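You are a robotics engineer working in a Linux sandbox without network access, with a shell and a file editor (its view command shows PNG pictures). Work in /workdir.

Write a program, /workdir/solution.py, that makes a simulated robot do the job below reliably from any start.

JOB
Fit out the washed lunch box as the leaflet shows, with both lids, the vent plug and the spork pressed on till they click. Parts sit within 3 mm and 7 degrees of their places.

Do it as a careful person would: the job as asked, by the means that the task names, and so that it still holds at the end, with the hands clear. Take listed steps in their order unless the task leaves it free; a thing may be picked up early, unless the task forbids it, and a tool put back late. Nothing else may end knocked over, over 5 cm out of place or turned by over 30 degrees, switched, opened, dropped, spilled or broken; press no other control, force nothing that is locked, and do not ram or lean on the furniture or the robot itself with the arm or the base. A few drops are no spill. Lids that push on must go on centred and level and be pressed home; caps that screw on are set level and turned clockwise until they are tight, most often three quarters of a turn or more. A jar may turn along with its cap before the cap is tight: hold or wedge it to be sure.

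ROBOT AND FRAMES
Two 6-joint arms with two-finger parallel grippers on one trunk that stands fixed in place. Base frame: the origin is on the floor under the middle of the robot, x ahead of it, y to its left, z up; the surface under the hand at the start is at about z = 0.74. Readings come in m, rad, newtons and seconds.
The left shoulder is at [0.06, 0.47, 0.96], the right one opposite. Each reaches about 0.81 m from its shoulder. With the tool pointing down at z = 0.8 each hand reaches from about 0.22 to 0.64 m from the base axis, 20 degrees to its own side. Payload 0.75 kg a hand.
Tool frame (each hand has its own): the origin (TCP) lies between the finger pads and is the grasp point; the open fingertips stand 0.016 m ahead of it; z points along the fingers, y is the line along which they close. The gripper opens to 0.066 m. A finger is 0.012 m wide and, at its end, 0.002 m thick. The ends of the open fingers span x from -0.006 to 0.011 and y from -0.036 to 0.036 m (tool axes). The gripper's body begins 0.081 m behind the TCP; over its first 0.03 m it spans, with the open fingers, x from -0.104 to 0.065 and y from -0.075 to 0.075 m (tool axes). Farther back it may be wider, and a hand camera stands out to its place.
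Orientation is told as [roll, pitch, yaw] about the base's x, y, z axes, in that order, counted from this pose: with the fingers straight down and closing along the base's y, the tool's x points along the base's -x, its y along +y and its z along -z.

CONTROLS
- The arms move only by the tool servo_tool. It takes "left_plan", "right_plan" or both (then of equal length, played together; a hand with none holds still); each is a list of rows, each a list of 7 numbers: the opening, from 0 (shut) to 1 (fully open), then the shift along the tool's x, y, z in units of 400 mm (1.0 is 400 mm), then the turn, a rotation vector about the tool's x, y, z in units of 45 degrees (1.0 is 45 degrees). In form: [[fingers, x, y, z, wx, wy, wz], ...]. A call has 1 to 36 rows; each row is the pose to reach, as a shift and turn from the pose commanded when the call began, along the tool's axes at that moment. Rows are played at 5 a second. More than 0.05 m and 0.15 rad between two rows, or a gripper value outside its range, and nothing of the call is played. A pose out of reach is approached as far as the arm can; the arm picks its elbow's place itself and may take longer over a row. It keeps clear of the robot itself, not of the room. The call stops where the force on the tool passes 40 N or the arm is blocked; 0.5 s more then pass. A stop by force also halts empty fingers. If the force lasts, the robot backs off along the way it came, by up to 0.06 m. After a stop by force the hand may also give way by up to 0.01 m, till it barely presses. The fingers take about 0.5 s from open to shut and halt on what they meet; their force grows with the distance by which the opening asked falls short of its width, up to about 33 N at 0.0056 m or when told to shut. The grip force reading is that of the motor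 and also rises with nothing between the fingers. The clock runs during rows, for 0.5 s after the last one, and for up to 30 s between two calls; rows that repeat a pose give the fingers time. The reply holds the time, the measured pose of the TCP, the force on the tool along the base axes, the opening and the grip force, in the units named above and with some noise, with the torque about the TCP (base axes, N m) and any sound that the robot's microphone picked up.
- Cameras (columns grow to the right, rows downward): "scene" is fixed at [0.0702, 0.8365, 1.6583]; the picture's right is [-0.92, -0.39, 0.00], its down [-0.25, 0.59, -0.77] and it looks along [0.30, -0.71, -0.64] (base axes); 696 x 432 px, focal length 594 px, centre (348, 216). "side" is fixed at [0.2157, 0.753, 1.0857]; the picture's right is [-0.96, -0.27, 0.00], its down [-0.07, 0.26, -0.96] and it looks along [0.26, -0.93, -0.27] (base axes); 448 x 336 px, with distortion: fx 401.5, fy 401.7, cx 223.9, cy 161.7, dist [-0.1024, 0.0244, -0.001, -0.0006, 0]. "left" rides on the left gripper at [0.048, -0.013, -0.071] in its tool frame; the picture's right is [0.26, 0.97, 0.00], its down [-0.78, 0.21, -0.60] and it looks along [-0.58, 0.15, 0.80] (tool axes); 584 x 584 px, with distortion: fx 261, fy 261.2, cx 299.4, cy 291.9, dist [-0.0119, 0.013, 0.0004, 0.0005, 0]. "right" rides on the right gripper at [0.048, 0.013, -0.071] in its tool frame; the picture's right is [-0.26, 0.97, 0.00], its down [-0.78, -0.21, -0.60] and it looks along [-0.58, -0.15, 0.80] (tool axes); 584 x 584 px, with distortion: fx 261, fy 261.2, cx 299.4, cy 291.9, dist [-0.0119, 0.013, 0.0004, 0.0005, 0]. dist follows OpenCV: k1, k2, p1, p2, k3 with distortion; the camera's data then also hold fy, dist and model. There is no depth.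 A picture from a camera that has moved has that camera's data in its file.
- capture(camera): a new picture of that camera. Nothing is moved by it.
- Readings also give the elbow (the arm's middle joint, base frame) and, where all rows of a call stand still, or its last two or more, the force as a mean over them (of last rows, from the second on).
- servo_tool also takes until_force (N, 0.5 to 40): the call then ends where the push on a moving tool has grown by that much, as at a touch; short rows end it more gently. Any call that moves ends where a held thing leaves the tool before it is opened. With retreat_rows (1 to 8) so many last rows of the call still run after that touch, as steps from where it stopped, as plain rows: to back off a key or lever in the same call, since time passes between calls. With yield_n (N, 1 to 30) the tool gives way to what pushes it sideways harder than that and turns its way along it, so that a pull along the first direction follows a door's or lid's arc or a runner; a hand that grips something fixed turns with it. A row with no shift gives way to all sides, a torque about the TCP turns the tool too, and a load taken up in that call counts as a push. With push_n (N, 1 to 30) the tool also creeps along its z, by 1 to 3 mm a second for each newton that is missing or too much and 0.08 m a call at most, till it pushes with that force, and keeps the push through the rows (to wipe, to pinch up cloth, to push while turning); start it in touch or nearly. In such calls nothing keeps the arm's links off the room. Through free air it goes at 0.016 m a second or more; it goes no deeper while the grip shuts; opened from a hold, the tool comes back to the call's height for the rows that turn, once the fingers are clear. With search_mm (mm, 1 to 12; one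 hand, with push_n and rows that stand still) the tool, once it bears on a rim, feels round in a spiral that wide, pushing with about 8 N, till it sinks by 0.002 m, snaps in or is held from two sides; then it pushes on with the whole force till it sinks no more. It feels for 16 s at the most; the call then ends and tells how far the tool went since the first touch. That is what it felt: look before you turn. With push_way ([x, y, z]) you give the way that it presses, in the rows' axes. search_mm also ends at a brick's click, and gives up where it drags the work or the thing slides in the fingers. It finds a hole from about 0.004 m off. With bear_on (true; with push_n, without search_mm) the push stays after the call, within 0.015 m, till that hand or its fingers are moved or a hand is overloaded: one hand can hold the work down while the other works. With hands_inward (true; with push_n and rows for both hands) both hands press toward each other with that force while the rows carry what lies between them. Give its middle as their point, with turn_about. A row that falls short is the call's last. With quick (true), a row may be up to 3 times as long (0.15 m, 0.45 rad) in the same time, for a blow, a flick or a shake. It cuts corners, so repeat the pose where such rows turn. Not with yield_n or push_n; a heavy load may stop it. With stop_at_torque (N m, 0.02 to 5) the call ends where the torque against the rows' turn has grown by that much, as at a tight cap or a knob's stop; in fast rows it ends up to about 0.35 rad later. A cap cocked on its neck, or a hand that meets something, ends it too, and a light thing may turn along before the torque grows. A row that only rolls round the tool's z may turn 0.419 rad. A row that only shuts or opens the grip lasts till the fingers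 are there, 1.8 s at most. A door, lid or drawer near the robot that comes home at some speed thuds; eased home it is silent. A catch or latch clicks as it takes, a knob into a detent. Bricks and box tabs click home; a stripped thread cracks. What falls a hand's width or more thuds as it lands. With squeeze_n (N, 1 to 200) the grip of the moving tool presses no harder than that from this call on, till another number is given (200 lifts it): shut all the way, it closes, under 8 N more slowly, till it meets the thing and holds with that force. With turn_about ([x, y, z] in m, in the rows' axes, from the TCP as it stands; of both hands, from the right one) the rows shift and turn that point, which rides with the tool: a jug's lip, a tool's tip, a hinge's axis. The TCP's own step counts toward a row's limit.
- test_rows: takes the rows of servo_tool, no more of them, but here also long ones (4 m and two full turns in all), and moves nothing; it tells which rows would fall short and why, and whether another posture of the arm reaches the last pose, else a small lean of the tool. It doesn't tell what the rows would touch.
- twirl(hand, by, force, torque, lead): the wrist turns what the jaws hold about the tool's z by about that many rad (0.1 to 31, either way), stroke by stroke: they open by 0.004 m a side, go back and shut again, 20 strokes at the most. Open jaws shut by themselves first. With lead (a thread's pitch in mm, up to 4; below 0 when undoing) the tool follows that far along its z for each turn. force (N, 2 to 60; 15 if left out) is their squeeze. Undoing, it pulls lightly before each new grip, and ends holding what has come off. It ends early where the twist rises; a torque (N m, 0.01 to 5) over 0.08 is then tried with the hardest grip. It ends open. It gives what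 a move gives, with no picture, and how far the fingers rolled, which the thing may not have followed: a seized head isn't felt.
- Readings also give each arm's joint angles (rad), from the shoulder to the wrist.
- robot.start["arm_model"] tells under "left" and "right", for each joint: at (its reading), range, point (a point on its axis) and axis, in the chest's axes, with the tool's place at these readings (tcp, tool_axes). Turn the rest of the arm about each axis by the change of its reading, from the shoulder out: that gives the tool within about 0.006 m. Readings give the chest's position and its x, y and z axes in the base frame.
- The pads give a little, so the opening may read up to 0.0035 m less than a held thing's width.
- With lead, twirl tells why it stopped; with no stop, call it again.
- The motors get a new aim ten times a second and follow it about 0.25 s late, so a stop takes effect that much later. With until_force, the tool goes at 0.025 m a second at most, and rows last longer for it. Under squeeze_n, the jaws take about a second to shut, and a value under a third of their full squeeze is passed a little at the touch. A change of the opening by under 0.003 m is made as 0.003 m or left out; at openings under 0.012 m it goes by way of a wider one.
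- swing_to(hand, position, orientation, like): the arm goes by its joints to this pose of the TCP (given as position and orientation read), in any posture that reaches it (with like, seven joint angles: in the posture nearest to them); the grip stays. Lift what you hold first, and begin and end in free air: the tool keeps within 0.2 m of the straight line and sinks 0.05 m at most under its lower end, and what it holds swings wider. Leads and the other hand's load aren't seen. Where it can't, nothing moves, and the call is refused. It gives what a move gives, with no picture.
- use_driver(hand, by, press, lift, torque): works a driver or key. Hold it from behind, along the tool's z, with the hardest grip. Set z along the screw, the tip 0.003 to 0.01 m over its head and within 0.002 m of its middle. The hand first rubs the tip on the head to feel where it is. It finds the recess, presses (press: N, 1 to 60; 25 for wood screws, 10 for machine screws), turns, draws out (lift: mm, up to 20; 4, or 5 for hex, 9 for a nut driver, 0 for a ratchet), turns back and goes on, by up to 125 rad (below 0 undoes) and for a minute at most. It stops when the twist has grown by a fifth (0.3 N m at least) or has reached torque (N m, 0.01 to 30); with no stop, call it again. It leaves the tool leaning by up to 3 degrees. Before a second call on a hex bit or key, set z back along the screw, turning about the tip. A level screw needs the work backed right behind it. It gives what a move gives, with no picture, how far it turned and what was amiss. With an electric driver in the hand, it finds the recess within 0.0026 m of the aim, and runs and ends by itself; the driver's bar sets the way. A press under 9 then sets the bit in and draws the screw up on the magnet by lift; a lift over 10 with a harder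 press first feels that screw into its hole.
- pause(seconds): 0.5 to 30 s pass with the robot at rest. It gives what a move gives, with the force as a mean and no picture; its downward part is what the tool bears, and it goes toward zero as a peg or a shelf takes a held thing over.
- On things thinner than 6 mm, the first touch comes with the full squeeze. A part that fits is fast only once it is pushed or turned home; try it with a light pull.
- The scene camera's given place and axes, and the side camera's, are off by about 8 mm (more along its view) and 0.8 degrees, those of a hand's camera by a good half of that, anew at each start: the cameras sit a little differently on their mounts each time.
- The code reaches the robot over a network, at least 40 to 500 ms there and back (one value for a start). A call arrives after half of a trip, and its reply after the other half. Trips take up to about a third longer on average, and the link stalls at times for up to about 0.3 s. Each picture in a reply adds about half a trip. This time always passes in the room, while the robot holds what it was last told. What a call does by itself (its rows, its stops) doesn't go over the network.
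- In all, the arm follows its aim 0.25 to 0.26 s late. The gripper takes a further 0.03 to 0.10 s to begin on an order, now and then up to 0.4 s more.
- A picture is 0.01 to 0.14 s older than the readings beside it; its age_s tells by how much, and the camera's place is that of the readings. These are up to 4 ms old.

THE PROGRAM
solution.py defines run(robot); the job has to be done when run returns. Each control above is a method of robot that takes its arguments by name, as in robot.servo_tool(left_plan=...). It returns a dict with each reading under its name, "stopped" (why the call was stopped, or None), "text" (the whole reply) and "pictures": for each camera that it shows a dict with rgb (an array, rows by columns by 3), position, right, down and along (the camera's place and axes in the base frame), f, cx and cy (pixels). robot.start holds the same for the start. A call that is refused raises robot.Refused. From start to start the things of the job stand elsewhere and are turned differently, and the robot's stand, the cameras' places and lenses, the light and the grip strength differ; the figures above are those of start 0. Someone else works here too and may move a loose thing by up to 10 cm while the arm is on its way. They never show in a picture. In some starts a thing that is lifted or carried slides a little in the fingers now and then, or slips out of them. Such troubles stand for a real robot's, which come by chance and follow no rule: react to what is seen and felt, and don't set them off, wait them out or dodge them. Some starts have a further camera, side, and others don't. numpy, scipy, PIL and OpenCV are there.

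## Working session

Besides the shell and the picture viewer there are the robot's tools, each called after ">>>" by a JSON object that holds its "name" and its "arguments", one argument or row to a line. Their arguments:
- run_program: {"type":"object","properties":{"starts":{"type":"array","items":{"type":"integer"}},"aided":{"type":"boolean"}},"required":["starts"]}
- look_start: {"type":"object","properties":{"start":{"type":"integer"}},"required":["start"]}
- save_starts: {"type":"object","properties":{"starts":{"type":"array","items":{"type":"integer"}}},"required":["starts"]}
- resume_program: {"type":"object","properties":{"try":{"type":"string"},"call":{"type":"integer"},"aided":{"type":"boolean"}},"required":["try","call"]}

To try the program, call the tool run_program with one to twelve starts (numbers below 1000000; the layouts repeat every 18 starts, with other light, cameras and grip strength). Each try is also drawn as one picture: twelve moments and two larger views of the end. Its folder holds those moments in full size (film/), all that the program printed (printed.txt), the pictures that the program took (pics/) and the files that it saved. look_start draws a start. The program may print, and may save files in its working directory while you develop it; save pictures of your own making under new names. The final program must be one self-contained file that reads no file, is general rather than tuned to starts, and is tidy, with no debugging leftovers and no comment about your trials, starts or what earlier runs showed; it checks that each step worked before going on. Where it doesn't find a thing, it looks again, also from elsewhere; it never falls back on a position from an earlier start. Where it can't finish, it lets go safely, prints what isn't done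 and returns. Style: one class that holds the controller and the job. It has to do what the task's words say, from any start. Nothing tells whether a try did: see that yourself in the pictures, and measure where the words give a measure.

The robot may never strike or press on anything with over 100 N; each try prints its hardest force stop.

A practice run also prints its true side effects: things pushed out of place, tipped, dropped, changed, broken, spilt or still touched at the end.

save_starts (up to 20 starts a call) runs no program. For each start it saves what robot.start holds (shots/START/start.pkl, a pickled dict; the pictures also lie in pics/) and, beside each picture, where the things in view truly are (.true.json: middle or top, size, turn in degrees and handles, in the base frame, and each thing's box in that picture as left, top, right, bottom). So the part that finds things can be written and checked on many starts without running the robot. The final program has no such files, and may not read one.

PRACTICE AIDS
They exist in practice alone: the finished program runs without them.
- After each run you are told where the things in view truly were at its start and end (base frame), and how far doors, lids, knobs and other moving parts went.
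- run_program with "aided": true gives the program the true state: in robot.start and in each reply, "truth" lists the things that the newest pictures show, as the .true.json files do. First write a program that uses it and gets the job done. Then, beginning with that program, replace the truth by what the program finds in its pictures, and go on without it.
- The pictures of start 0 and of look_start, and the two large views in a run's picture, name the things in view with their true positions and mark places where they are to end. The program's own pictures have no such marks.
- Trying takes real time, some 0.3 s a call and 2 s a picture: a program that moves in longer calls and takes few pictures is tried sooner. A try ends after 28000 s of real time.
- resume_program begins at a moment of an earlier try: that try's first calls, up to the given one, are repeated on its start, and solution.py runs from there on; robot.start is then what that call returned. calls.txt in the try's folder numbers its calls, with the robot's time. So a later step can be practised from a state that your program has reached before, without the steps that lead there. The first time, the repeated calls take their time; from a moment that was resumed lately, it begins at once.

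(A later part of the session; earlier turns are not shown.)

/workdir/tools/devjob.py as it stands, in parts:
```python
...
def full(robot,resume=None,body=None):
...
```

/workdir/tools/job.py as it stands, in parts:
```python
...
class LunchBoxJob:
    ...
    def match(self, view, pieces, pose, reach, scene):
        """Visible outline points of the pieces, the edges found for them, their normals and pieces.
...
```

```bash
cd /workdir; cat src/c_core.py
```

```text
class LunchBoxJob:
    def __init__(self, robot):
        self.robot = robot
        self.reading = robot.start
        self.arms = {hand: self.new_arm(hand) for hand in HANDS}
        self.where = {}             # last known poses of the loose things
        self.lying = {}             # how they rest: their poses over a level frame on the table
        self.fitted = {}            # poses of the fitted parts in the box
        self.shaken = set()         # things that may have fallen over
        self.handling = dict(HANDLING)
        self.sightings = []         # poses of the box in the hand cameras, for the calibration
        self.snaps = 0              # clicks heard so far
        self.pushes = dict.fromkeys(SEATS, 0)       # how often each part was pressed since it was put in
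        self.clicked = set()        # parts that were heard to click home
        self.done = []              # parts that were seen to sit in their places
        self.mishaps = []           # poses of the tools at setbacks
        self.mapped, self.maps = None, {}       # the picture last searched for colours, and its colour maps
        self.leaflet = self.table_edge = self.rack_home = None

    def note(self, *words):  #dev
        print(f"[{len(self.robot.calls)}]", *(np.round(w / (ROW6 if len(w) == 6 else MM), 1) if isinstance(w, np.ndarray) else round(w, 2) if isinstance(w, float) else w for w in words))  #dev

    def new_arm(self, hand):
        """Errors are 6 joint offsets, a shift of the shoulder and 6 of the camera's mount."""
        pose = self.read_pose(hand)
        return SimpleNamespace(
            aim=joints_of(hand, pose), adrift=True, goal=pose, opening=self.reading[hand + "_width"],
            held=None, grip=None, source=None, in_view=0,
            mount=inv(pose) @ self.picture_pose(self.robot.start["pictures"][hand]),
            cast=np.ones(3, np.float32), errors=np.zeros(15), mount_seen=np.zeros(6), mount_weight=np.diag(1 / MOUNT_SPREAD))

    # ------------------------------------------------------------ readings and true poses

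    def read_pose(self, hand):
        roll, pitch, yaw = self.reading[hand + "_orientation"]
        return frame(about(2, yaw) @ about(1, pitch) @ about(0, roll) @ DOWN, self.reading[hand + "_position"])

    @staticmethod
    def picture_pose(picture):
        u, _, v = np.linalg.svd(np.stack([picture["right"], picture["down"], picture["along"]], 1))
        return frame(u @ v, picture["position"])

    def true_pose(self, hand, joints, errors=None):
        errors = self.arms[hand].errors if errors is None else errors
        return frame(position=errors[6:9]) @ tool_pose(hand, joints + errors[:6])

    def joints_for(self, hand, pose):
        """The joint readings at which the tool truly has this pose."""
        errors = self.arms[hand].errors
        return joints_of(hand, frame(position=-errors[6:9]) @ pose) - errors[:6]

    def joints(self, hand):
        return joints_of(hand, self.read_pose(hand))

    def tool(self, hand):
        return self.true_pose(hand, self.joints(hand))

    def camera(self, view):
        arm = self.arms[view.hand]
        return self.true_pose(view.hand, view.joints) @ arm.mount @ nudge(arm.errors[9:])

    def slack(self, hand, pose):
        """How far the joints stay from their limits; negative out of reach."""
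        joints = self.joints_for(hand, pose)
        return np.minimum(joints - JOINT_LOW, JOINT_HIGH - joints).min(-1)

    # ------------------------------------------------------------ motion

    def play(self, hand, path, opening=None, **options):
        """Command a list of joint positions; tells whether it ran to its end."""
        arm = self.arms[hand]
        arm.opening = arm.opening if opening is None else opening
        for first in range(0, len(path), 36):
            batch = np.array(path[first:first + 36])
            rows = [[min(arm.opening / FULL_OPENING, 1.0), *(step_of(step) / ROW_UNITS).tolist()]
                    for step in inv(tool_pose(hand, arm.aim)) @ tool_pose(hand, batch)]
            self.reading = self.robot.servo_tool(**{hand + "_plan": rows}, **options)
            self.snaps += self.reading["text"].count("snap")
            if "heard" in self.reading["text"]: self.note(self.reading["text"][self.reading["text"].index("heard"):])  #dev
            arm.aim = batch[-1]
            if self.reading["stopped"]:
                self.note("STOPPED", self.reading["stopped"])  #dev
                for each in HANDS:
                    self.lose_aim(each)
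                if arm.held and "left the tool" in self.reading["stopped"]:
                    raise RuntimeError(f"the {arm.held} slipped out of the fingers")
                return False
            if "out of reach" in self.reading["text"]:
                self.note("SHORT")  #dev
                self.lose_aim(hand)
                return False
        return True

    def lose_aim(self, hand):
        """After a stop of either hand, or a row that fell short, the commanded pose can only be guessed."""
        arm, now = self.arms[hand], self.joints(hand)
        arm.aim, arm.goal, arm.adrift = now - self.lag(hand, now, 0), self.tool(hand), True

    def anchor(self, hand):
        """Make sure of the commanded pose by an absolute move to it."""
        aim = tool_pose(hand, self.arms[hand].aim)
        tilt = aim[:3, :3] @ DOWN
        orientation = [np.arctan2(tilt[2, 1], tilt[2, 2]), -np.arcsin(tilt[2, 0]), yaw_of(tilt)]
        self.reading = self.robot.swing_to(hand=hand, position=aim[:3, 3].tolist(),
                                           orientation=[float(angle) for angle in orientation])
        self.arms[hand].adrift = False

    def follow(self, hand, waypoints, stride=0.04, **options):
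        """Go through joint positions in rows that are short enough, and come to rest."""
        path = [self.arms[hand].aim]
        for waypoint in waypoints:
            line = tool_pose(hand, np.linspace(path[-1], waypoint, 9))
            steps = np.array([step_of(step) for step in inv(line[:-1]) @ line[1:]])
            rows = 8 * max(norm(steps[:, :3], axis=1).max() / stride, norm(steps[:, 3:], axis=1).max() / 0.135)
            path += list(np.linspace(path[-1], waypoint, int(rows) + 2)[1:])
        return self.play(hand, path[1:] + path[-1:], **options)

    @staticmethod
    def lag(hand, joints, direction):
        """How far the joints trail their aims when they move this way; most where they lift the arm."""
        lever = norm(tool_pose(hand, joints)[:2, 3] - SHOULDER[hand][:2])
        return (np.array([0, 0.003 + 0.035 * lever, 0.008, 0, 0.002, 0])
                - np.sign(direction) * np.array([0.002, 0.005 + 0.019 * lever, 0.005, 0.002, 0.002, 0.002]))

    def move(self, hand, *goals):
        """Go by the joints through free air."""
        arm, waypoints = self.arms[hand], []
        last = self.joints(hand)
        lag = np.clip(last - arm.aim, self.lag(hand, last, 1), self.lag(hand, last, -1))
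        for goal in goals:
            joints = self.joints_for(hand, goal)
            lag = lag + ramp(abs(joints - last), 0.002, 0.008) * (self.lag(hand, joints, joints - last) - lag)
            waypoints.append(joints - lag)
            last = joints
        arm.goal = goals[-1]
        if not self.follow(hand, waypoints) or norm(self.miss(hand)[:3]) > 0.045:
            self.lose_aim(hand)
            raise RuntimeError(f"the {hand} arm was held up on its way")
        if arm.adrift:
            self.anchor(hand)

    def rise(self, hand, height, steer=0, axes=UPRIGHT):
        """Go straight up or down the last of the axes from where the tool is, taking up the joints' play first."""
        arm, now, tool = self.arms[hand], self.joints(hand), self.tool(hand)
        heights = np.linspace(0, height, 2 + int(abs(height) / 0.012))
        path = self.joints_for(hand, frame(position=np.outer(heights, axes[:, 2])) @ tool)
        way = np.sign(path[-1] - path[0]) * (abs(path[-1] - path[0]) > 0.002)
        play = way * np.maximum(way * (now - self.lag(hand, now, way) - arm.aim) - 0.002, 0)
        return self.follow(hand, arm.aim + steer + play + path[int(abs(play).max() < 0.005):] - path[0])

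    def relax(self, hand):
        """Stop pushing, and stay."""
        arm, now = self.arms[hand], self.joints(hand)
        arm.goal = self.tool(hand)
        self.follow(hand, [now - self.lag(hand, now, 0)])

    def working_point(self, hand):
        """The middle of the held thing's underside, or else of the fingertips, in the tool frame."""
        arm = self.arms[hand]
        return inv(arm.grip)[:3, 3] if arm.held else PAD

    def miss(self, hand, axes=UPRIGHT):
        """Shift of the working point and turn that would bring the tool to its goal, in these axes."""
        goal, tool = self.arms[hand].goal, self.tool(hand)
        shift = (goal - tool)[:3] @ np.r_[self.working_point(hand), 1]
        return np.r_[shift @ axes, turn_of(goal[:3, :3] @ tool[:3, :3].T) @ axes]

    def steering(self, hand, axes):
        """The step of the waist and the wrist, which have little play, that brings the tool over its goal."""
        weights = 1 / np.array([0.2 * MM, 0.2 * MM, np.inf, 0.8 * DEG, 0.8 * DEG, 0.2 * DEG])
        slopes = weights[:, None] * np.kron(np.eye(2), axes.T) @ jacobian(hand, self.joints(hand), self.working_point(hand))
        miss = self.miss(hand, axes)
        step = np.linalg.solve(slopes.T @ slopes + np.diag(CORRECTION ** -2), slopes.T @ (weights * miss))
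        return np.clip(step, -0.025, 0.025) * (0.6 + 0.4 * ramp(norm(miss[:2]), 1.5 * MM, 4 * MM))

    def lower(self, hand, goal, tolerance, stride=0.015, axes=UPRIGHT):
        """Come down the last of the axes onto a goal, steering on the way; false if the tool is held up."""
        arm, resting, behind = self.arms[hand], False, 0.0
        arm.goal, free = goal, min(self.reading[hand + "_wrist_force"] @ axes[:, 2], 3)
        for _ in range(40):
            miss = self.miss(hand, axes)
            height, off = -miss[2], max(norm(miss[:2]), 0.1 * abs(miss[5])) / tolerance
            if height > 0.002 and off < 1.3 + height / 0.006:
                step = min(stride, max(height - 0.006, 0.003), height - 0.0005)
                if not self.rise(hand, -step, self.steering(hand, axes), axes):
                    return False
                short, force = step - height - self.miss(hand, axes)[2], self.reading[hand + "_wrist_force"] @ axes[:, 2]
                resting, behind = False, max(0.0, 0.8 * behind + short)
                self.note("    down", self.miss(hand, axes), self.reading[hand + "_wrist_force"])  #dev
                if behind > 0.008 or (behind > 0.0025 and force > free + 4):
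                    return False
                free = force if behind < 0.001 else free
            elif off > 1:
                now, step = self.joints(hand), self.steering(hand, axes)
                step[1:3] = 0 if resting else (now - self.lag(hand, now, 0) - arm.aim)[1:3]
                self.follow(hand, [arm.aim + step])
                resting, tolerance = True, 1.08 * tolerance
            else:
                break
        self.note("  lowered", _, self.miss(hand, axes))  #dev
        return True

    def approach(self, hand, goal, tolerance, stride=0.015):
        """Get over a goal through free air, and come down onto it."""
        self.arms[hand].goal = goal
        miss = self.miss(hand)
        if norm(miss[:2]) > 0.005 or norm(miss[3:]) > 2.5 * DEG or miss[2] > 0.003:
            self.move(hand, self.within_reach(hand, raised(goal, max(0.01, -miss[2]))))
        return self.lower(hand, goal, tolerance, stride)

    def set_opening(self, hand, opening, **options):
        self.play(hand, [self.arms[hand].aim] * 2, opening, **options)
        return self.reading[hand + "_width"]

    # ------------------------------------------------------------ pictures

    def look(self, hand):
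        """A white-balanced picture of the hand's camera, with the fingers masked."""
        picture = self.robot.capture(camera=hand)["pictures"][hand]
        return self.view_of(hand, picture, self.reading[hand + "_width"])  #dev

    def view_of(self, hand, picture, opening):  #dev
        opening = self.reading[hand + "_width"]
        image = picture["rgb"].astype(np.float32)
        grey = image[::4, ::4].reshape(-1, 3)
        grey = grey[(np.ptp(grey, axis=1) < 0.25 * grey.max(1)) & (grey.min(1) > 40) & (grey.max(1) < 230)]
        if len(grey) > 2500:
            self.arms[hand].cast = np.median(grey / grey.mean(1, keepdims=True), 0)
        image = cv2.GaussianBlur(image / self.arms[hand].cast, (0, 0), 0.7)
        view = SimpleNamespace(
            hand=hand, image=image, hsv=cv2.cvtColor(image, cv2.COLOR_RGB2HSV), opening=opening,
            joints=self.joints(hand),
            focal=np.array([picture["f"], picture.get("fy", picture["f"])]),
            centre=np.array([picture["cx"], picture["cy"]]) - 0.5, distortion=picture.get("dist", np.zeros(5)))
        self.mask_fingers(view)
        return view

    def mask_fingers(self, view):
        arm = self.arms[view.hand]
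        seen_from = inv(arm.mount @ nudge(arm.errors[9:]))
        fingers = [apply(seen_from, finger(view.opening, side, part))
                   for side in (-1, 1) for part in ("end", "shank", "root")]
        view.fingers = cv2.dilate(self.paint(view, fingers), np.ones((7, 7), np.uint8))

    @staticmethod
    def project(view, points):
        """Pixels of points in the camera's frame."""
        x, y = np.moveaxis(points[..., :2] / np.maximum(points[..., 2:], 0.004), -1, 0)
        k1, k2, p1, p2, k3 = view.distortion
        square = np.minimum(x * x + y * y, 3)
        radial = 1 + square * (k1 + square * (k2 + square * k3))
        return view.centre + view.focal * np.stack([x * radial + 2 * p1 * x * y + p2 * (square + 2 * x * x),
                                                    y * radial + 2 * p2 * x * y + p1 * (square + 2 * y * y)], -1)

    def ground(self, view, pixels, height):
        """Where the rays of these pixels meet a level plane."""
        camera = self.camera(view)
        rays = np.c_[(pixels - view.centre) / view.focal, np.ones(len(pixels))]
        for _ in range(2):
            rays[:, :2] += (pixels - self.project(view, rays)) / view.focal
        rays = rays @ camera[:3, :3].T
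        return camera[:3, 3] + rays * ((height - camera[2, 3]) / np.minimum(rays[:, 2:], -0.05))

    def paint(self, view, lumps):
        """Mask of convex point sets in the camera's frame."""
        mask = np.zeros(view.image.shape[:2], np.uint8)
        for points in lumps:
            corners = np.round(8 * self.project(view, points)).astype(np.int32)
            cv2.fillConvexPoly(mask, cv2.convexHull(corners), 1, shift=3)
        return mask

    @staticmethod
    def sample(image, pixels):
        pixels = pixels.astype(np.float32).reshape(len(pixels), -1, 2)
        return cv2.remap(image, pixels, None, cv2.INTER_LINEAR, borderMode=cv2.BORDER_REPLICATE)
< truncated lines 277-286 >
            elif colour == "bright":
                around = cv2.medianBlur(np.uint8(np.minimum(value, 255)), 201)
                match = ramp(saturation, 0.33, 0.23) * ramp(value / (around + 5.0), 1.15, 1.5)
            else:
                middle, tolerance, pale, full = COLOURS[colour]
                more, less = (12, 0.7) if lenient else (0, 1)
                match = (ramp(abs((hue - middle + 180) % 360 - 180) - more, 1.3 * tolerance, 0.7 * tolerance)
                         * ramp(saturation, less * pale, less * full) * ramp(saturation * value, 4, 9))
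            self.maps[colour, lenient] = match.astype(np.float32)
        return self.maps[colour, lenient]

    # ------------------------------------------------------------ fitting shapes to pictures

    def outline(self, view, points, seen_from):
        """Points every few pixels along a convex piece's outline, their pixels and outward normals."""
        local = apply(seen_from, points)
        hull = cv2.convexHull(np.float32(1000 * local[:, :2] / np.maximum(local[:, 2:], 0.004)), returnPoints=False)
        corners = points[np.r_[hull[:, 0], hull[0]]]
        length = norm(np.diff(np.clip(self.project(view, apply(seen_from, corners)), -600, 1200), axis=0), axis=1)
        marks = np.r_[0, np.cumsum(length)]
        along = np.arange(1.5, marks[-1], 3.0)
        index = np.searchsorted(marks, along) - 1
        edge = corners[index + 1] - corners[index]
        spots = corners[index] + edge * ((along - marks[index]) / length[index])[:, None]
        pixels = self.project(view, apply(seen_from, spots))
        tangent = self.project(view, apply(seen_from, spots + 0.01 * edge)) - pixels
        normals = tangent[:, ::-1] * (1, -1) / (norm(tangent, axis=1, keepdims=True) + 1e-12)
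        inside = ((pixels > 5) & (pixels < np.array(view.image.shape[1::-1]) - 6)).all(1)
        inside &= apply(seen_from, spots)[:, 2] > 0.01
        return spots[inside], pixels[inside], normals[inside]

    def scene(self):
        """Poses of all things, the held ones too."""
        held = {arm.held: self.tool(hand) @ inv(arm.grip) for hand, arm in self.arms.items() if arm.held}
        things = {**self.where, **held}
        return {**things, **{name: things["box"] @ pose for name, pose in self.fitted.items()}}

    @staticmethod
    def hidden(eye, points, scene):
        """Which points lie behind a solid; a solid does not hide its own surface."""
        behind = np.zeros(len(points), bool)
        for name, pose in scene.items():
            low, high = SHAPES[name].opaque[:, None, 0] - MM, SHAPES[name].opaque[:, None, 1] + MM
            start, ends = apply(inv(pose), eye[None]), apply(inv(pose), points)
            near, far = (low - start) / (ends - start + 1e-12), (high - start) / (ends - start + 1e-12)
            enters, leaves = np.minimum(near, far).max(-1), np.maximum(near, far).min(-1)
            behind |= ((enters < leaves) & (leaves > 0) & (leaves < 1)).any(0)
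        return behind

    def find_edges(self, view, pixels, normals, colour, reach):
        """How far along each normal the colour ends, to a fraction of a pixel; nan where it does not."""
        steps = np.arange(-reach - 3, reach + 3.1, 0.5)
        line = pixels[:, None] + normals[:, None] * steps[:, None]
        profile, offsets, rows = self.sample(view.image, line), steps[6:-6], np.arange(len(pixels))
        closeness = np.exp(-0.5 * (offsets / reach) ** 2)

        def drop(values):
            return values[:, 4:-8] - values[:, 8:-4]

        if colour in COLOURS:
            match = sum(self.sample(self.colour_map(view, colour, lenient), line) for lenient in (False, True))
            score, least = (match[:, 1:-11] + match[:, 3:-9] - match[:, 9:-3] - match[:, 11:-1]) / 2, 0.35
            best = np.argmax(score * closeness, 1)
            contrast = profile[rows, best + 1] - profile[rows, best + 11]
            slope = drop(np.einsum("nkc,nc->nk", profile, contrast - contrast.mean(1, keepdims=True)))
        else:
            shade = profile.mean(-1) + 15
            slope, least = -drop(shade) / shade[:, 6:-6], 0.06
            if colour in ("white", "bright"):
                slope = np.max([-slope, 0.6 * slope, -drop(self.sample(view.hsv[..., 1].copy(), line))], 0)
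            elif colour == "grey":
                slope, least = drop(profile[..., 0]) / (profile[:, 6:-6, 0] + 8), 0.12
            elif colour == "tint":
                slope, least = drop(profile @ (-1, 0.5, 0.5) / shade), 0.012
            score, best = slope, np.argmax(slope * closeness, 1)
        peak = np.argmax(np.where(abs(offsets - offsets[best, None]) < 1.6, slope, -np.inf), 1)
        peak = np.clip(peak, 1, len(offsets) - 2)
        before, top, after = (slope[rows, peak + k] for k in (-1, 0, 1))
        offset = offsets[peak] + 0.5 * np.clip(0.5 * (before - after) / np.minimum(before - 2 * top + after, -1e-9), -1, 1)
        return np.where(score[rows, best] > least, offset, np.nan)

    def match(self, view, pieces, pose, reach, scene):
        """Visible outline points of the pieces, the edges found for them, their normals and pieces.
        A thing of the scene that has no pose is the one that is being fitted; it can hide its inner pieces."""
        camera = self.camera(view)
        seen_from, found = inv(camera) @ pose, [np.zeros((0, 8))]
        lumps = [apply(seen_from, piece.points) for piece in pieces if not piece.inner]
        body = self.paint(view, lumps).astype(np.float32)
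        for number, piece in enumerate(pieces):
            spots, pixels, normals = self.outline(view, piece.points, seen_from)
            sight = inv(seen_from)[:3, 3] - piece.points.mean(0)
            if not piece.colour or not len(spots) or (piece.opens and piece.opens * sight[2] < 0.25 * norm(sight)):
                continue
            screens = {name: pose if own is None else own for name, own in scene.items() if own is not None or piece.inner}
            clear = ~self.hidden(camera[:3, 3], apply(pose, spots), screens)
            if piece.colour != "dark":
                clear &= self.sample(view.fingers, pixels)[:, 0] == 0
            if not piece.inner:
                clear &= self.sample(body, pixels + 2.5 * normals)[:, 0] < 0.5
            spots, pixels, normals = spots[clear], pixels[clear], normals[clear] * piece.facing
            if len(spots):
                edges = pixels + normals * self.find_edges(view, pixels, normals, piece.colour, reach)[:, None]
                found.append(np.c_[spots, edges, normals, np.full(len(spots), number)])
        return np.split(np.vstack(found), [3, 5, 7], axis=1)

    def fit_pieces(self, view, pieces, pose, spread, scene, pivot=None, reaches=(8, 4, 2.5, 2.5)):
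        """Refine a pose on the picture's edges. Spread is how far it may be off along and about the
        pivot's axes; a seventh unknown is how far the colour bleeds over the outline. Support is the
        share of the visible outline that agrees with the result."""
        pivot = flatten(pose) if pivot is None else pivot
        seen_from, inner = inv(self.camera(view)) @ pivot, inv(pivot) @ pose
        step, spread = np.zeros(7), np.r_[spread, BLEEDING]
        for reach in reaches:
            spots, edges, normals, numbers = self.match(view, pieces, pivot @ nudge(step[:6]) @ inner, reach, scene)
            for _ in range(4):
                steps = step + 1e-6 * np.eye(8, 7, -1)
                trials = np.array([seen_from @ nudge(each[:6]) @ inner for each in steps])
                misses = ((self.project(view, apply(trials, spots)) - edges) * normals).sum(-1) + steps[:, 6:]
                miss, slopes = np.nan_to_num(misses[0], nan=99), np.nan_to_num(misses[1:] - misses[0]) / 1e-6
                weight = 1 / (1 + (miss / max(0.7, reach / 3)) ** 2) ** 2
                weight /= 0.25 * max(1, weight.sum() / 60)
                information = slopes * weight @ slopes.T + np.diag(spread ** -2)
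                step = step - np.linalg.solve(information, slopes @ (weight * miss) + step / spread ** 2)
                step[6] = np.clip(step[6], -2.5 * BLEEDING, 2.5 * BLEEDING)
        count, covariance = int((abs(miss) < 1.1).sum()), inv(information)[:6, :6]
        fit = SimpleNamespace(pose=pivot @ nudge(step[:6]) @ inner, covariance=covariance,
                              doubt=np.sqrt(np.diag(covariance)), count=count, support=count / (len(miss) + 2),
                              step=step[:6])
        fit.merit = count * fit.support - 0.25 * np.sum((step / spread) ** 2)
        vars(fit).update(agrees=abs(miss) < 1.1, numbers=numbers[:, 0], edges=edges, bleed=step[6])  #dev
        return fit

    def fit(self, view, name, pose, spread=STANDING, **options):
        """Fit a thing's shape. The ring in the box is fitted by its top while the pot is brought to it,
        as its wall then mirrors the floor, and is left out once the pot stands in it."""
        pieces = pieces_of(name, pose)
        if name == "box" and (self.fitted or self.arms[view.hand].held == "pot"):
            pieces = pieces[:1] + ([] if self.fitted else RING_TOP)
        return self.fit_pieces(view, pieces, pose, spread, {**self.scene(), name: None}, **options)

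    def slide_over(self, view, name, pose, radius):
        """Shift a thing's silhouette over the picture; returns the best score and pose."""
        seen_from, pieces = inv(self.camera(view)) @ pose, pieces_of(name, pose)
        colour = pieces[0].colour
        lumps = [apply(seen_from, piece.points) for piece in pieces if not piece.inner and piece.colour == colour]
        body = self.paint(view, lumps)
        x, y, width, height = cv2.boundingRect(cv2.dilate(body, np.ones((9, 9), np.uint8)))
        if body.sum() < 30:
            return 0, pose
        holes = [apply(seen_from, piece.points) for piece in pieces if piece.inner and not piece.opens]
        body = (body & ~self.paint(view, holes))[y:y + height, x:x + width]
        template = (1.7 * body - 0.7 * cv2.dilate(body, np.ones((7, 7), np.uint8))).astype(np.float32)
        centre = pieces[0].points.mean(0, keepdims=True)
        middle = apply(seen_from, centre)
        pad = int(np.clip(radius * view.focal[0] / max(middle[0, 2], 0.03), 3, 80))
        evidence = np.pad((2 * ramp(self.colour_map(view, colour), 0.1, 0.6) - 1) * (1 - view.fingers), pad)
        scores = cv2.matchTemplate(evidence[y:y + height + 2 * pad, x:x + width + 2 * pad], template, cv2.TM_CCORR)
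        _, score, _, corner = cv2.minMaxLoc(scores)
        pixel = self.project(view, middle)
        start, end = self.ground(view, np.vstack([pixel, pixel + np.array(corner) - pad]), apply(pose, centre)[0, 2])
        return score / abs(template).sum(), frame(position=end - start) @ pose

    def search(self, view, name, pose, radius, yaws=(0,), spread=STANDING):
        """Fit a thing that may be off by this radius and by these turns."""
        guesses = [self.slide_over(view, name, pose @ frame(about(2, yaw)), radius) for yaw in yaws]
        best = self.slide_over(view, name, max(guesses, key=lambda guess: guess[0])[1], radius / 3)[1]
        return max((self.fit(view, name, guess, spread) for guess in (pose, best)), key=lambda fit: fit.merit)

    # ------------------------------------------------------------ calibration

    def calibrate_camera(self, views):
        """Tell where the camera sits on its mount from the outlines of the open fingers."""
        arm, opening = self.arms[views[0].hand], views[0].opening
        view = SimpleNamespace(**{**vars(views[0]), "image": np.mean([view.image for view in views], 0)})
        ends = [lump("dark", finger(opening, side, "end")) for side in (-1, 1)]
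        shanks = [lump(None, finger(opening, side, "shank")) for side in (-1, 1)]
        seen_from, camera = inv(arm.mount), self.camera(view)
        spots, _, normals = map(np.vstack, zip(*(self.outline(view, end.points, seen_from) for end in ends)))
        spots, normals = spots[spots[:, 2] > -0.018][::2], normals[spots[:, 2] > -0.018][::2]
        shifts = np.mgrid[-8:9, -8:9, -18:19:2].reshape(3, -1).T * MM
        pixels, shade = self.project(view, apply(seen_from, spots) - shifts[:, None]), view.image.mean(-1)
        contrast = self.sample(shade, pixels + 2.5 * normals) - self.sample(shade, pixels - 2.5 * normals)
        tool = camera @ frame(position=-shifts[np.clip(contrast, -20, 20).mean(1).argmax()]) @ seen_from
        fit = self.fit_pieces(view, ends + shanks, tool, MOUNT_SPREAD, {}, pivot=camera, reaches=(4, 3, 2.5))
        if fit.support > 0.55:
            arm.mount_weight = np.linalg.cholesky(inv(fit.covariance + np.diag(MOUNT_FLOOR ** 2))).T
            arm.mount_seen = arm.errors[9:] = step_of(seen_from @ inv(fit.pose) @ camera)
        for view in views:
            self.mask_fingers(view)

    def note_box(self, view, fit):
        """Keep a good sighting of the box on the table for the calibration."""
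        if fit.support > 0.6 and fit.count > 80:
            self.sightings.append(SimpleNamespace(
                hand=view.hand, joints=view.joints, box=inv(self.camera(view)) @ fit.pose,
                doubt=np.hypot(2 * fit.doubt, SIGHTING_FLOOR)))

    def calibrate(self):
        """Find the arms' errors: in every sighting the box stands level on the table, and from one
        sighting to the next it stays where it is, unless somebody has moved it."""
        seen = self.sightings
        if not seen:
            return
        joints, boxes, doubt = (np.array([getattr(s, key) for s in seen]) for key in ("joints", "box", "doubt"))
        link_doubt = np.hypot(doubt[1:], doubt[:-1])[:, [0, 1, 5]]

        def misses(scaled):
            poses, priors = np.zeros_like(boxes), []
            for hand, errors in zip(HANDS, scaled.reshape(2, -1) * ERROR_SPREAD):
                arm, own = self.arms[hand], np.array([s.hand == hand for s in seen])
                poses[own] = self.true_pose(hand, joints[own], errors) @ arm.mount @ nudge(errors[9:]) @ boxes[own]
                priors += [errors[:9] / ERROR_SPREAD[:9], arm.mount_weight @ (errors[9:] - arm.mount_seen)]
            unlevel = np.c_[poses[:, 2, 3] - TABLE, poses[:, 2, 1], poses[:, 2, 0]] / doubt[:, 2:5]
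            moves = inv(poses[:-1]) @ poses[1:]
            moved = np.c_[moves[:, :2, 3], np.sin(2 * yaw_of(moves)) / 2] / link_doubt
            data = np.vstack([unlevel, moved])
            size = norm(data, axis=1, keepdims=True) / softness + 1e-9
            return np.concatenate([(data * np.sqrt(np.log1p(size ** 2)) / size).ravel()] + priors)

        scaled = np.concatenate([self.arms[hand].errors / ERROR_SPREAD for hand in HANDS])
        for softness in (10, 2):
            scaled = least_squares(misses, scaled, max_nfev=12).x
        for hand, errors in zip(HANDS, scaled.reshape(2, -1) * ERROR_SPREAD):
            self.arms[hand].errors = errors
```

```bash
cd /workdir; grep -n "Setback\|=====\|BLOCKED\|sunk\|snaps" runs/077_start76/full.txt | cut -c1-170 | head -50; echo; grep -n "Setback\|=====\|BLOCKED\|sunk\|snaps" runs/077_start84/full.txt | cut -c1-170 | tail -30
```

```text
28:[86] ===== pot left 1.01 -5.0
71:[127] sunk 1.32 [1.  0.6 1.3 0.  0.1 0.1]
72:[130] snaps 0
77:[135] ===== pot lid left 0.86 -5.0
113:[173] sunk 5.03 [ 0.7 -0.1  4.7  0.4 -0.5  0. ]
114:[173] BLOCKED
137:[192] sunk 4.72 [ 1.5  0.7  4.5  0.1 -0.4 -0.3]
138:[192] BLOCKED
160:[210] sunk 4.78 [ 1.8  0.9  4.5  0.4 -0.5 -0.1]
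161:[210] BLOCKED
182:[232] sunk 4.84 [-0.   0.7  4.7 -0.1  0.2  0.1]
183:[232] BLOCKED
201:[244] sunk 11.21 [ 1.5  1.  11.1  0.1  0.1  0. ]
202:[244] BLOCKED
221:[257] sunk 12.51 [ 1.3  1.7 11.9 -0.9  0.8 -0.1]
222:[257] BLOCKED
223:Setback: the pot lid does not go into its place
239:[280] ===== pot lid left 1.1 -5.0
276:[312] sunk 0.97 [ 1.6  0.2  0.8  0.1 -0.4 -0. ]
281:[319] snaps 1
287:[324] ===== long divider left 0.5 5.0
333:[367] sunk 9.3 [ 1.3  0.1  9.3 -0.1  0.  -0.1]
334:[370] snaps 0
339:[375] ===== short divider left 2.21 0.0
381:[414] sunk 13.24 [-0.9  0.5 13.2 -0.   0.1  0. ]
382:[417] snaps 0
387:[422] ===== ice pack left 1.03 0.0
428:[469] sunk -0.04 [-0.4  0.8 -0.3 -0.1  0.3 -0.2]
429:[472] snaps 0
435:[478] ===== lid right 2.3 20.0
470:[514] sunk 2.16 [-0.1  1.6  1.4  0.1 -0.4  0.2]
475:[521] snaps 1
480:[526] ===== plug left 0.51 -5.0
517:[561] sunk 3.26 [ 1.5  0.8  3.2  0.1 -0.4 -0.1]
522:[568] snaps 1
528:[574] ===== spork right 0.81 0.0
565:[613] sunk 1.99 [ 0.2  0.6  1.3  0.4 -0.5 -0. ]
569:[619] snaps 1

241:[296] sunk 11.03 [ 1.2  0.6 10.8 -0.4  0.4 -0. ]
242:[299] snaps 0
247:[304] ===== ice pack left 0.95 0.0
284:[338] sunk -0.41 [ 1.3  0.6 -0.7 -0.2  0.3  0.1]
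285:[341] snaps 0
291:[347] ===== lid right 0.37 -5.0
303:Setback: the lid slipped out of the fingers
309:[373] ===== lid right 0.93 -15.0
349:[404] sunk 2.02 [-0.2  0.4  1.6  0.2  0.2 -0.3]
355:[412] snaps 1
360:[417] ===== plug right 0.45 -5.0
393:[449] sunk 4.28 [ 0.2  0.3  4.  -0.4 -0.9  0.1]
398:[456] snaps 1
404:[461] ===== spork right 0.76 0.0
439:[489] sunk 6.86 [-1.2  0.6  6.1  0.   0.6  0.1]
440:[489] BLOCKED
461:[502] sunk 7.35 [-0.8  0.4  6.2  0.4  0.8 -0.1]
462:[502] BLOCKED
483:[515] sunk 7.06 [-0.9 -0.4  5.9  0.4  0.8 -0.2]
484:[515] BLOCKED
503:[530] sunk 13.15 [-1.2 -0.  12.1  0.3  0.8 -0.1]
504:[530] BLOCKED
525:[543] sunk 6.93 [-1.2  0.6  6.1  0.2  0.6 -0.2]
526:[543] BLOCKED
549:[562] sunk 6.95 [-0.4  0.7  5.7  0.5  1.6  0.1]
550:[562] BLOCKED
551:Setback: the spork does not go into its place
567:[586] ===== spork right 1.37 0.0
604:[617] sunk 2.26 [-0.9  0.3  1.7  0.2  0.4 -0.1]
608:[623] snaps 1
```

```bash
cd /workdir; sed -n '77,135p;223,282p' runs/077_start76/full.txt | cut -c1-170 | grep -v "    down" 
```

```text
[135] ===== pot lid left 0.86 -5.0
[139] track pot lid 101 0.97 [ 0.8 -0.4 -0.   0.   0.1 -0.5] [0.2 0.1 0.5 0.3 0.3 0.9] -0.18 
[141]   lowered 2 [-0.4 -0.4 -2.   0.3  0.1 -0.4]
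[144]   lowered 3 [-0.2 -0.5 -0.2  0.3  0.1  0.1]
[146] closed 44.0 [ 0.5  0.  -0.2] -0.27 31.8
[148] grip pot lid 90 0.97 [ 0.1  0.3  0.1  0.2 -0.3  0.1] 0.01 
[150] grip pot lid 93 0.98 [ 1.5 -0.3  1.   0.   0.2  0. ] -0.72 
[150] track box 198 0.99 [-0.3  0.6  0.2  0.1 -0.1 -0.2] [0.1 0.2 0.3 0.2 0.2 0.1] -0.05 
[154]   lowered 4 [-0.9 -0.8 -1.9  0.1 -0.1  0.1]
[155] grip pot lid 93 0.98 [ 1.6 -0.2  1.   0.1  0.3  0. ] -0.75 
[155] track box 133 0.99 [-0.2 -0.5  0.2 -0.1  0.  -0.1] [0.2 0.2 0.2 0.3 0.2 0.2] 0.03 
[155] line up 35.0 [-1.1 -1.3 -1.6 -0.  -0.1 -0. ]
[156]   lowered 1 [-0.8 -1.1  1.   0.  -0.1 -0.1]
[162]   lowered 6 [0.3 0.3 2.2 0.1 0.1 0. ]
[163] grip pot lid 88 0.94 [ 1.5 -0.2  1.1 -0.   0.2 -0. ] -0.75 
[163] track box 138 0.99 [ 0.6 -0.7 -0.5  0.   0.1 -0. ] [0.4 0.7 0.6 0.3 0.2 0.2] -0.01 
[163] line up 16.0 [ 1.  -0.4  1.6  0.2  0.2 -0. ]
[167]   lowered 4 [0.2 0.7 1.1 0.4 0.5 0.1]
[173] grip pot lid 84 0.88 [ 1.4 -0.4  1.1  0.   0.  -0. ] -0.75 
[173] sunk 5.03 [ 0.7 -0.1  4.7  0.4 -0.5  0. ]
[173] BLOCKED
[176]   lowered 2 [-0.7  0.4  0.1  0.4  0.4 -0.1]
[177] grip pot lid 90 0.96 [ 1.6 -0.2  1.1  0.1  0.3  0. ] -0.75 
[177] track box 134 0.99 [-0.5  0.6  0.1 -0.  -0.1  0. ] [0.2 0.2 0.3 0.3 0.2 0.2] -0.01 
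[177] line up 35.0 [-1.3  1.   0.4  0.4  0.3 -0.1]
[178]   lowered 1 [-1.1 -0.   1.2  0.1  0.2  0. ]
[183]   lowered 5 [-0.1 -0.5  0.7 -0.3 -0.1  0.2]
[184] grip pot lid 87 0.93 [ 1.5 -0.2  1.1  0.   0.2 -0. ] -0.75 
[184] track box 140 0.99 [ 0.1 -0.4 -0.1  0.   0.1 -0.1] [0.3 0.4 0.4 0.3 0.2 0.2] -0.02 
[184] line up 16.0 [ 0.1 -1.   0.5 -0.2 -0.   0.1]
[186]   lowered 2 [-0.2  0.5  0.1  0.2  0.1  0. ]
Setback: the pot lid does not go into its place
[269]   lowered 9 [ 0.7 -0.8 -0.4 -0.6 -0.5  0.2]
[278] track box 216 0.99 [ 0.3  0.5  0.  -0.  -0.   0.1] [0.1 0.2 0.3 0.2 0.2 0.1] 0.03 
[280] track pot lid 87 0.98 [ 0.5  0.5 -0.1  0.1 -0.  -0.1] [0.1 0.1 0.6 0.3 0.3 0.9] -0.06 
[280] ===== pot lid left 1.1 -5.0
[284] track pot lid 98 0.95 [ 0.9 -0.4 -0.  -0.1  0.   0.1] [0.2 0.1 0.5 0.3 0.3 0.9] -0.1 
[286]   lowered 2 [-0.1 -1.9 -0.9 -0.   0.1  0. ]
[289]   lowered 3 [-1.   0.2 -1.4  0.5  0.4 -0.3]
[291] closed 44.0 [-0.8  0.  -1.5] -0.7 32.0
[293] grip pot lid 93 0.97 [ 0.4  0.3 -0.2  0.7 -0.2 -0. ] 0.08 
[295] grip pot lid 94 0.98 [0.1 0.  0.  0.  0.1 0. ] 0.02 
[295] track box 187 0.99 [-0.2 -0.  -0.1  0.   0.  -0.1] [0.2 0.2 0.3 0.2 0.2 0.1] -0.04 
[299]   lowered 4 [ 0.4 -0.5  0.9 -0.2 -0.2  0.1]
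[300] grip pot lid 91 0.95 [ 0.1  0.1 -0.  -0.1  0.1  0. ] 0.05 
[300] track box 204 0.99 [-0.4 -0.1  0.6  0.   0.1 -0.2] [0.2 0.1 0.2 0.2 0.2 0.1] -0.02 
[300] line up 35.0 [-0.  -0.8  1.4 -0.2 -0.1 -0.1]
[300]   lowered 0 [-0.  -0.8  1.4 -0.2 -0.1 -0.1]
[303]   lowered 3 [ 0.   0.4 -0.2 -0.   0.1 -0. ]
[304] grip pot lid 90 0.94 [-0.   0.1 -0.1 -0.  -0.  -0. ] 0.09 
[304] track box 160 0.99 [ 0.3 -0.4 -0.7 -0.  -0.1  0.1] [0.5 0.6 0.6 0.2 0.2 0.2] -0.01 
[304] line up 16.0 [ 0.3  0.1 -0.8 -0.1 -0.   0.1]
[304]   lowered 0 [ 0.3  0.1 -0.8 -0.1 -0.   0.1]
[312] grip pot lid 88 0.92 [-0.1  0.1  0.  -0.1 -0.2  0. ] -0.03 
[312] sunk 0.97 [ 1.6  0.2  0.8  0.1 -0.4 -0. ]
[313]   press [-1.2  2.1 -8.5  0.6  0.3  0. ] [0.3, -0.3, 13.2]
[314]   press [-1.2  2.  -8.5  0.5  0.4 -0. ] [-1.3, 1.0, 17.0]
[315] heard: snap
[315]   press [-0.9  1.6 -7.5  0.4  0.2 -0.1] [1.5, -1.8, 17.2]
[319] snaps 1
[321] track box 261 0.99 [ 0.9 -0.1  0.2  0.   0.   0. ] [0.2 0.2 0.4 0.2 0.2 0.1] 0.02 
```

```bash
cd /workdir; sed -n '404,462p;551,610p' runs/077_start84/full.txt | cut -c1-170 | awk '!/    down/ || NR>25 && NR<36'
```

```text
[461] ===== spork right 0.76 0.0
[465] track spork 189 0.83 [ 0.1 -0.4  0.4  0.2  0.   0.1] [0.2 0.  0.3 0.3 0.2 0. ] -0.01 
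[465] flip 5401.23
[468]   lowered 3 [ 0.5 -0.  -0.4  0.2 -0.5 -0.1]
[471]   lowered 3 [-0.2 -0.1  0.1  0.1 -0.2  0.3]
[473] closed 11.8 [-0.4 -0.   0.3] 0.15 33.3
[475] grip spork 145 0.78 [-1.  -0.4  0.2 -0.4  0.5  0. ] -0.35 
[477] grip spork 137 0.74 [ 0.6  0.4  0.3 -0.2 -0.4  0.3] -0.3 
[477] track lid 309 0.78 [ 0.6 -0.1 -0.1  0.4 -0.1 -0.1] [0.1 0.1 0.1 0.1 0.1 0.1] -0.23 
[479]   lowered 2 [ 0.3  0.7 -1.3 -0.2 -0.1  0.1]
[480] grip spork 136 0.74 [ 0.6  0.4  0.3 -0.2 -0.4  0.3] -0.3 
[480] track lid 269 0.71 [-0.3  0.1 -0.   0.2  0.2  0.1] [0.1 0.  0.1 0.1 0.2 0.1] -0.2 
[480] line up 30.0 [ 0.4  0.9 -1.4 -0.1 -0.3  0.2]
[480]   lowered 0 [ 0.4  0.9 -1.4 -0.1 -0.3  0.2]
[483]   lowered 3 [-0.2 -0.3  0.3 -0.4 -0.2 -0.2]
[484] grip spork 116 0.63 [ 0.7  0.5  0.3  0.1 -0.5  0.6] -0.75 
[484] track lid 265 0.66 [ 0.1 -0.2  0.  -0.1  0.1  0.1] [0.1 0.  0.1 0.1 0.1 0.1] -0.22 
[484] line up 15.0 [-0.4 -0.5  0.4 -0.2 -0.2 -0.1]
[484]   lowered 0 [-0.4 -0.5  0.4 -0.2 -0.2 -0.1]
[485]     down [ -0.7  -0.8 -20.8  -0.3  -0.   -0. ] [0.8, -0.2, 2.2]
[486]     down [ -0.7  -1.2 -18.3  -0.4  -0.    0. ] [0.2, 2.9, 3.1]
[487]     down [ -0.6  -0.7 -14.9  -0.5  -0.1  -0.1] [0.6, 1.5, 3.8]
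[488]     down [ -0.5  -1.2 -14.1  -0.6   0.   -0.1] [0.2, -0.4, 11.5]
[489] grip spork 156 0.85 [ 0.6  0.6  0.6 -0.2 -0.5 -0.1] -0.75 
[489] sunk 6.86 [-1.2  0.6  6.1  0.   0.6  0.1]
[489] BLOCKED
[492]   lowered 2 [ 0.1  0.2 -0.4 -0.6  0.4 -0.2]
[493] grip spork 128 0.7 [ 0.7  0.7  0.5 -0.2 -0.4 -0.2] -0.61 
[493] track lid 274 0.7 [-0.4  0.3  0.2 -0.  -0.1 -0.1] [0.1 0.  0.1 0.1 0.2 0.1] -0.25 wide
[493] line up 30.0 [ 0.5  0.7 -0.2 -0.7  0.4 -0.3]
[493]   lowered 0 [ 0.5  0.7 -0.2 -0.7  0.4 -0.3]
[495]   lowered 2 [ 0.3  0.3 -0.9 -0.8  0.4  0.2]
[496] grip spork 149 0.81 [ 0.7  0.7  0.5 -0.2 -0.4 -0.2] -0.67 
[496] track lid 263 0.66 [ 0.2  0.1 -0.1  0.1  0.2  0.1] [0.1 0.  0.1 0.1 0.1 0.1] -0.19 
[496] line up 15.0 [ 0.4 -0.  -1.  -0.6  0.3  0.3]
[496]   lowered 0 [ 0.4 -0.  -1.  -0.6  0.3  0.3]
[502] grip spork 160 0.88 [ 0.6  0.7  0.7 -0.2 -0.7 -0.2] -0.75 
[502] sunk 7.35 [-0.8  0.4  6.2  0.4  0.8 -0.1]
[502] BLOCKED
Setback: the spork does not go into its place
[574]   lowered 8 [-0.1  0.5 -1.8 -0.1 -0.   0.1]
[583] track lid 475 0.75 [-2.1 -0.4 -0.3 -0.1 -0.2  0. ] [0.1 0.1 0.2 0.2 0.2 0.1] 0.0 
[586] track spork 159 0.92 [ 0. -0.  1. -0.  0. -0.] [0.1 0.1 0.4 0.3 0.3 0.1] 0.09 
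[586] flip 2179.67
[586] ===== spork right 1.37 0.0
[590] track spork 187 0.84 [ 0.2 -0.5  0.4  0.  -0.3 -0. ] [0.1 0.1 0.4 0.3 0.2 0.1] 0.05 
[590] flip 2749.21
[592]   lowered 2 [ 1.3  0.2  0.1 -0.1 -0.3  0.1]
[595]   lowered 3 [-0.  -0.4 -0.2 -0.2 -0.  -0. ]
[597] closed 11.8 [ 0.6  0.  -0.2] 0.18 32.7
[599] grip spork 148 0.9 [ 0.  -0.2  0.1  0.2 -0.1  0.1] 0.09 
[601] grip spork 160 0.98 [-0.  -0.1  0.   0.   0.1  0. ] 0.08 
[601] track lid 205 0.84 [ 2.2 -0.2  0.8  0.   0.2  0.1] [0.1 0.1 0.3 0.1 0.2 0.1] -0.14 
[606]   lowered 4 [-0.3  0.1  1.  -0.4  0.1 -0. ]
[607] grip spork 161 0.98 [-0.  -0.1  0.  -0.   0.1 -0. ] 0.08 
[607] track lid 213 0.86 [-0.4  0.5 -0.2 -0.3  0.2 -0. ] [0.1 0.1 0.1 0.1 0.1 0.1] -0.58 
[607] line up 30.0 [ 0.3  0.4  1.  -0.2  0.4 -0. ]
[607]   lowered 0 [ 0.3  0.4  1.  -0.2  0.4 -0. ]
[609]   lowered 2 [-0.4  0.2 -1.4 -0.1  0.4  0. ]
[610] grip spork 161 0.98 [ 0.  -0.1  0.  -0.   0.2 -0.1] -0.04 
[610] track lid 231 0.78 [ 0.3 -0.2 -0.1  0.3 -0.1 -0.2] [0.1 0.1 0.1 0.1 0.1 0.1] -0.21 
[610] line up 15.0 [-0.6 -0.  -1.7 -0.2  0.1 -0.1]
[610]   lowered 0 [-0.6 -0.  -1.7 -0.2  0.1 -0.1]
[617] grip spork 156 0.95 [-0.1 -0.1 -0.2  0.  -0.3 -0. ] -0.19 
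[617] sunk 2.26 [-0.9  0.3  1.7  0.2  0.4 -0.1]
[618]   press [-0.3 -0.9 -9.6 -0.4  0.3  0.1] [-1.0, -0.6, 12.6]
[619] heard: snap
[619]   press [-0.3 -0.6 -8.6 -0.5  0.2  0.3] [0.9, 1.7, 16.3]
[623] snaps 1
[625] track lid 414 0.75 [-1.   0.5 -0.6 -0.3 -0.1 -0. ] [0.1 0.1 0.2 0.2 0.2 0.1] -0.26 wide
[625] measure spork 175 0.94 175 0.94 [ 0.4 -0.2  0.1  0.   0.  -0.2] [0.1 0.1 0.4 0.2 0.2 0.1]
```

```bash
cd /workdir; cat > tools/st2.py <<'EOF'
import re,sys,glob,numpy as np
rows=[]
for run in sys.argv[1:]:
  for d in sorted(glob.glob(f'/workdir/runs/{run}_*')):
    try: L=open(d+'/full.txt').read().split('\n')
    except: continue
    seq=None
    for l in L:
        if '] closed' in l:
            seq=dict(d=d.split('/')[-1],g=[],blocked=0); rows.append(seq)
        m=re.match(r'\[(\d+)\] grip ([a-z ]+) (\d+) ([\d.]+) \[(.*?)\] (-?[\d.]+) ?(SLID)?',l)
        if m and seq is not None:
            s=np.array(m[5].split(),float)
            seq['g'].append((int(m[1]),m[2],int(m[3]),float(m[4]),s,float(m[6]),m[7]))
        if 'BLOCKED' in l and seq is not None: seq['blocked']+=1
for q in rows:
    g=q['g']
    if len(g)<2: continue
    v=[-0.78*x[4][0]-0.6*x[4][2] for x in g[1:]]
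    if max(abs(np.array(v[:3])))>0.55 or any(x[6] for x in g) or q['blocked']>1:
        print(q['d'],g[0][1],g[0][0],'B',q['blocked'],'fresh %d %.2f b%.2f |'%(g[0][2],g[0][3],g[0][5]),' '.join('%.1f/%.2f/%.1f%s'%(vv,x[3],x[5],'S' if x[6] else '') for vv,x in list(zip(v,g[1:]))[:6]))
print(len(rows))
EOF
python tools/st2.py 076 077
```

```text
076_start61 ice pack 365 B 0 fresh 202 0.86 b-0.42 | -0.3/0.40/0.1S 0.2/0.85/-0.0 0.4/0.73/0.0 0.1/0.71/0.2
076_start62 lid 468 B 0 fresh 310 0.84 b-0.19 | 0.1/0.76/-0.1 0.1/0.82/-0.2 -1.7/0.56/-0.1S -0.2/0.82/-0.2
076_start62 plug 519 B 0 fresh 37 0.88 b-0.04 | 0.0/0.80/-0.4 0.0/0.76/-0.4 -0.2/0.84/-0.1 -0.2/0.70/0.1S
076_start63 spork 572 B 5 fresh 119 0.70 b-0.12 | -0.2/0.67/0.7 0.1/0.66/0.4S 0.1/0.73/-0.7 0.1/0.76/-0.7 -0.0/0.72/-0.7 0.1/0.73/-0.7
076_start64 long divider 326 B 1 fresh 96 0.89 b-0.17 | -0.5/0.68/-0.7 -0.7/0.73/-0.7 -0.2/0.73/-0.5 -0.2/0.72/-0.5 -0.2/0.77/-0.3S -0.0/0.90/-0.2
076_start64 spork 655 B 6 fresh 107 0.61 b-0.06 | -1.1/0.52/-0.4 -1.6/0.55/-0.2 -1.7/0.55/-0.2 -0.8/0.54/-0.5 -1.0/0.51/0.0 -1.0/0.54/-0.0
076_start64 spork 796 B 2 fresh 107 0.97 b-0.09 | -0.1/0.96/-0.1 -0.2/0.95/-0.1 -0.1/0.96/-0.0 0.2/0.81/-0.7 0.1/0.81/-0.7 0.2/0.81/-0.7
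076_start67 pot lid 273 B 1 fresh 96 0.95 b-0.06 | -0.0/0.89/-0.1 -0.0/0.80/-0.1 0.1/0.88/-0.0 0.2/0.84/-0.2 1.2/0.32/-0.0S -0.2/0.87/-0.0
076_start68 pot 114 B 0 fresh 137 0.90 b-0.18 | 0.3/0.25/-0.3S 0.0/0.86/0.2 0.2/0.95/0.5 0.2/0.91/0.4
076_start68 ice pack 316 B 1 fresh 192 0.88 b-0.50 | -0.1/0.84/-0.2 -0.1/0.80/-0.1 -0.3/0.47/-0.3S -0.5/0.88/-0.6 0.1/0.47/-0.1S -0.2/0.87/-0.5
076_start68 plug 445 B 0 fresh 35 0.92 b-0.15 | -0.8/0.92/-0.6 -0.9/0.93/-0.5 -0.9/0.92/-0.5 -0.9/0.93/-0.3
076_start69 spork 460 B 0 fresh 107 0.72 b-0.21 | -0.6/0.72/0.7 -0.6/0.74/0.6 -0.5/0.73/0.5 -0.5/0.74/0.4
076_start71 ice pack 404 B 0 fresh 165 0.88 b-0.52 | -0.9/0.75/-0.8S -0.1/0.89/-0.3 0.0/0.88/-0.4 0.0/0.75/-0.3
076_start71 lid 463 B 0 fresh 290 0.70 b-0.42 | -2.6/0.71/-0.3 0.0/0.67/-0.3 0.1/0.65/-0.2 0.1/0.61/-0.3
076_start72 lid 446 B 0 fresh 451 0.81 b-0.29 | -2.2/0.62/-0.4S 0.0/0.67/-0.2 0.1/0.69/-0.2 0.1/0.63/-0.0
076_start72 spork 545 B 0 fresh 135 0.82 b0.27 | -0.2/0.44/-0.8S 0.1/0.93/0.4 0.1/0.93/0.3 0.1/0.93/0.4
077_start75 lid 436 B 0 fresh 433 0.87 b-0.30 | -1.2/0.51/-0.3S -0.1/0.74/-0.3 -0.1/0.73/-0.3 -0.1/0.75/-0.4
077_start76 pot lid 148 B 6 fresh 90 0.97 b0.01 | -1.8/0.98/-0.7 -1.8/0.98/-0.8 -1.8/0.94/-0.8 -1.8/0.88/-0.8 -1.9/0.96/-0.8 -1.8/0.93/-0.8
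077_start78 box 97 B 0 fresh 51 0.94 b0.02 | 0.0/0.76/-0.1S
077_start79 pot 130 B 0 fresh 142 0.89 b0.31 | -0.0/0.24/0.1S 0.1/0.83/0.2 0.1/0.92/0.4 0.0/0.79/0.3
077_start79 short divider 318 B 0 fresh 81 0.89 b-0.02 | -0.9/0.54/0.3S 0.0/0.77/0.2 0.1/0.63/0.2 0.1/0.95/0.3
077_start79 plug 469 B 0 fresh 37 0.86 b-0.14 | -0.1/0.81/-0.2 -0.1/0.83/-0.3 -0.2/0.77/-0.0 -0.3/0.80/-0.0S
077_start79 spork 517 B 0 fresh 114 0.73 b0.08 | -0.8/0.45/-0.3S -0.2/0.69/0.6 -0.9/0.64/-0.0 0.3/0.79/0.4
077_start80 plug 522 B 0 fresh 35 0.76 b-0.30 | -0.3/0.87/-0.8 -0.3/0.79/-0.8 -0.4/0.80/-0.6 -0.4/0.85/-0.7
077_start81 ice pack 434 B 0 fresh 180 0.89 b-0.75 | 0.7/0.47/-0.6S -0.3/0.94/-0.5 -0.3/0.95/-0.8 -0.5/0.88/-0.8
077_start81 lid 482 B 0 fresh 374 0.86 b-0.20 | -1.4/0.21/-0.8
077_start82 pot 224 B 0 fresh 122 0.70 b0.27 | -0.5/0.43/-0.6S -0.0/0.80/0.4 0.0/0.97/0.5 -0.0/0.91/0.3
077_start82 long divider 314 B 0 fresh 111 0.92 b-0.04 | -0.4/0.48/0.1S 0.1/0.80/-0.2 0.1/0.79/-0.3 0.1/0.89/-0.2
077_start82 lid 481 B 0 fresh 337 0.86 b-0.18 | -1.6/0.52/-0.1 -1.6/0.60/-0.1S -0.0/0.76/-0.2 -0.0/0.73/-0.3
077_start82 plug 543 B 0 fresh 41 0.82 b-0.13 | -0.0/0.88/-0.4 -0.1/0.86/-0.3 -0.1/0.81/-0.2 0.2/0.71/-0.1S
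077_start84 box 64 B 0 fresh 154 0.88 b0.03 | -1.0/0.50/0.8
077_start84 spork 475 B 6 fresh 145 0.78 b-0.35 | -0.6/0.74/-0.3 -0.6/0.74/-0.3 -0.7/0.63/-0.8 -0.8/0.85/-0.8 -0.8/0.70/-0.6 -0.8/0.81/-0.7
255
```

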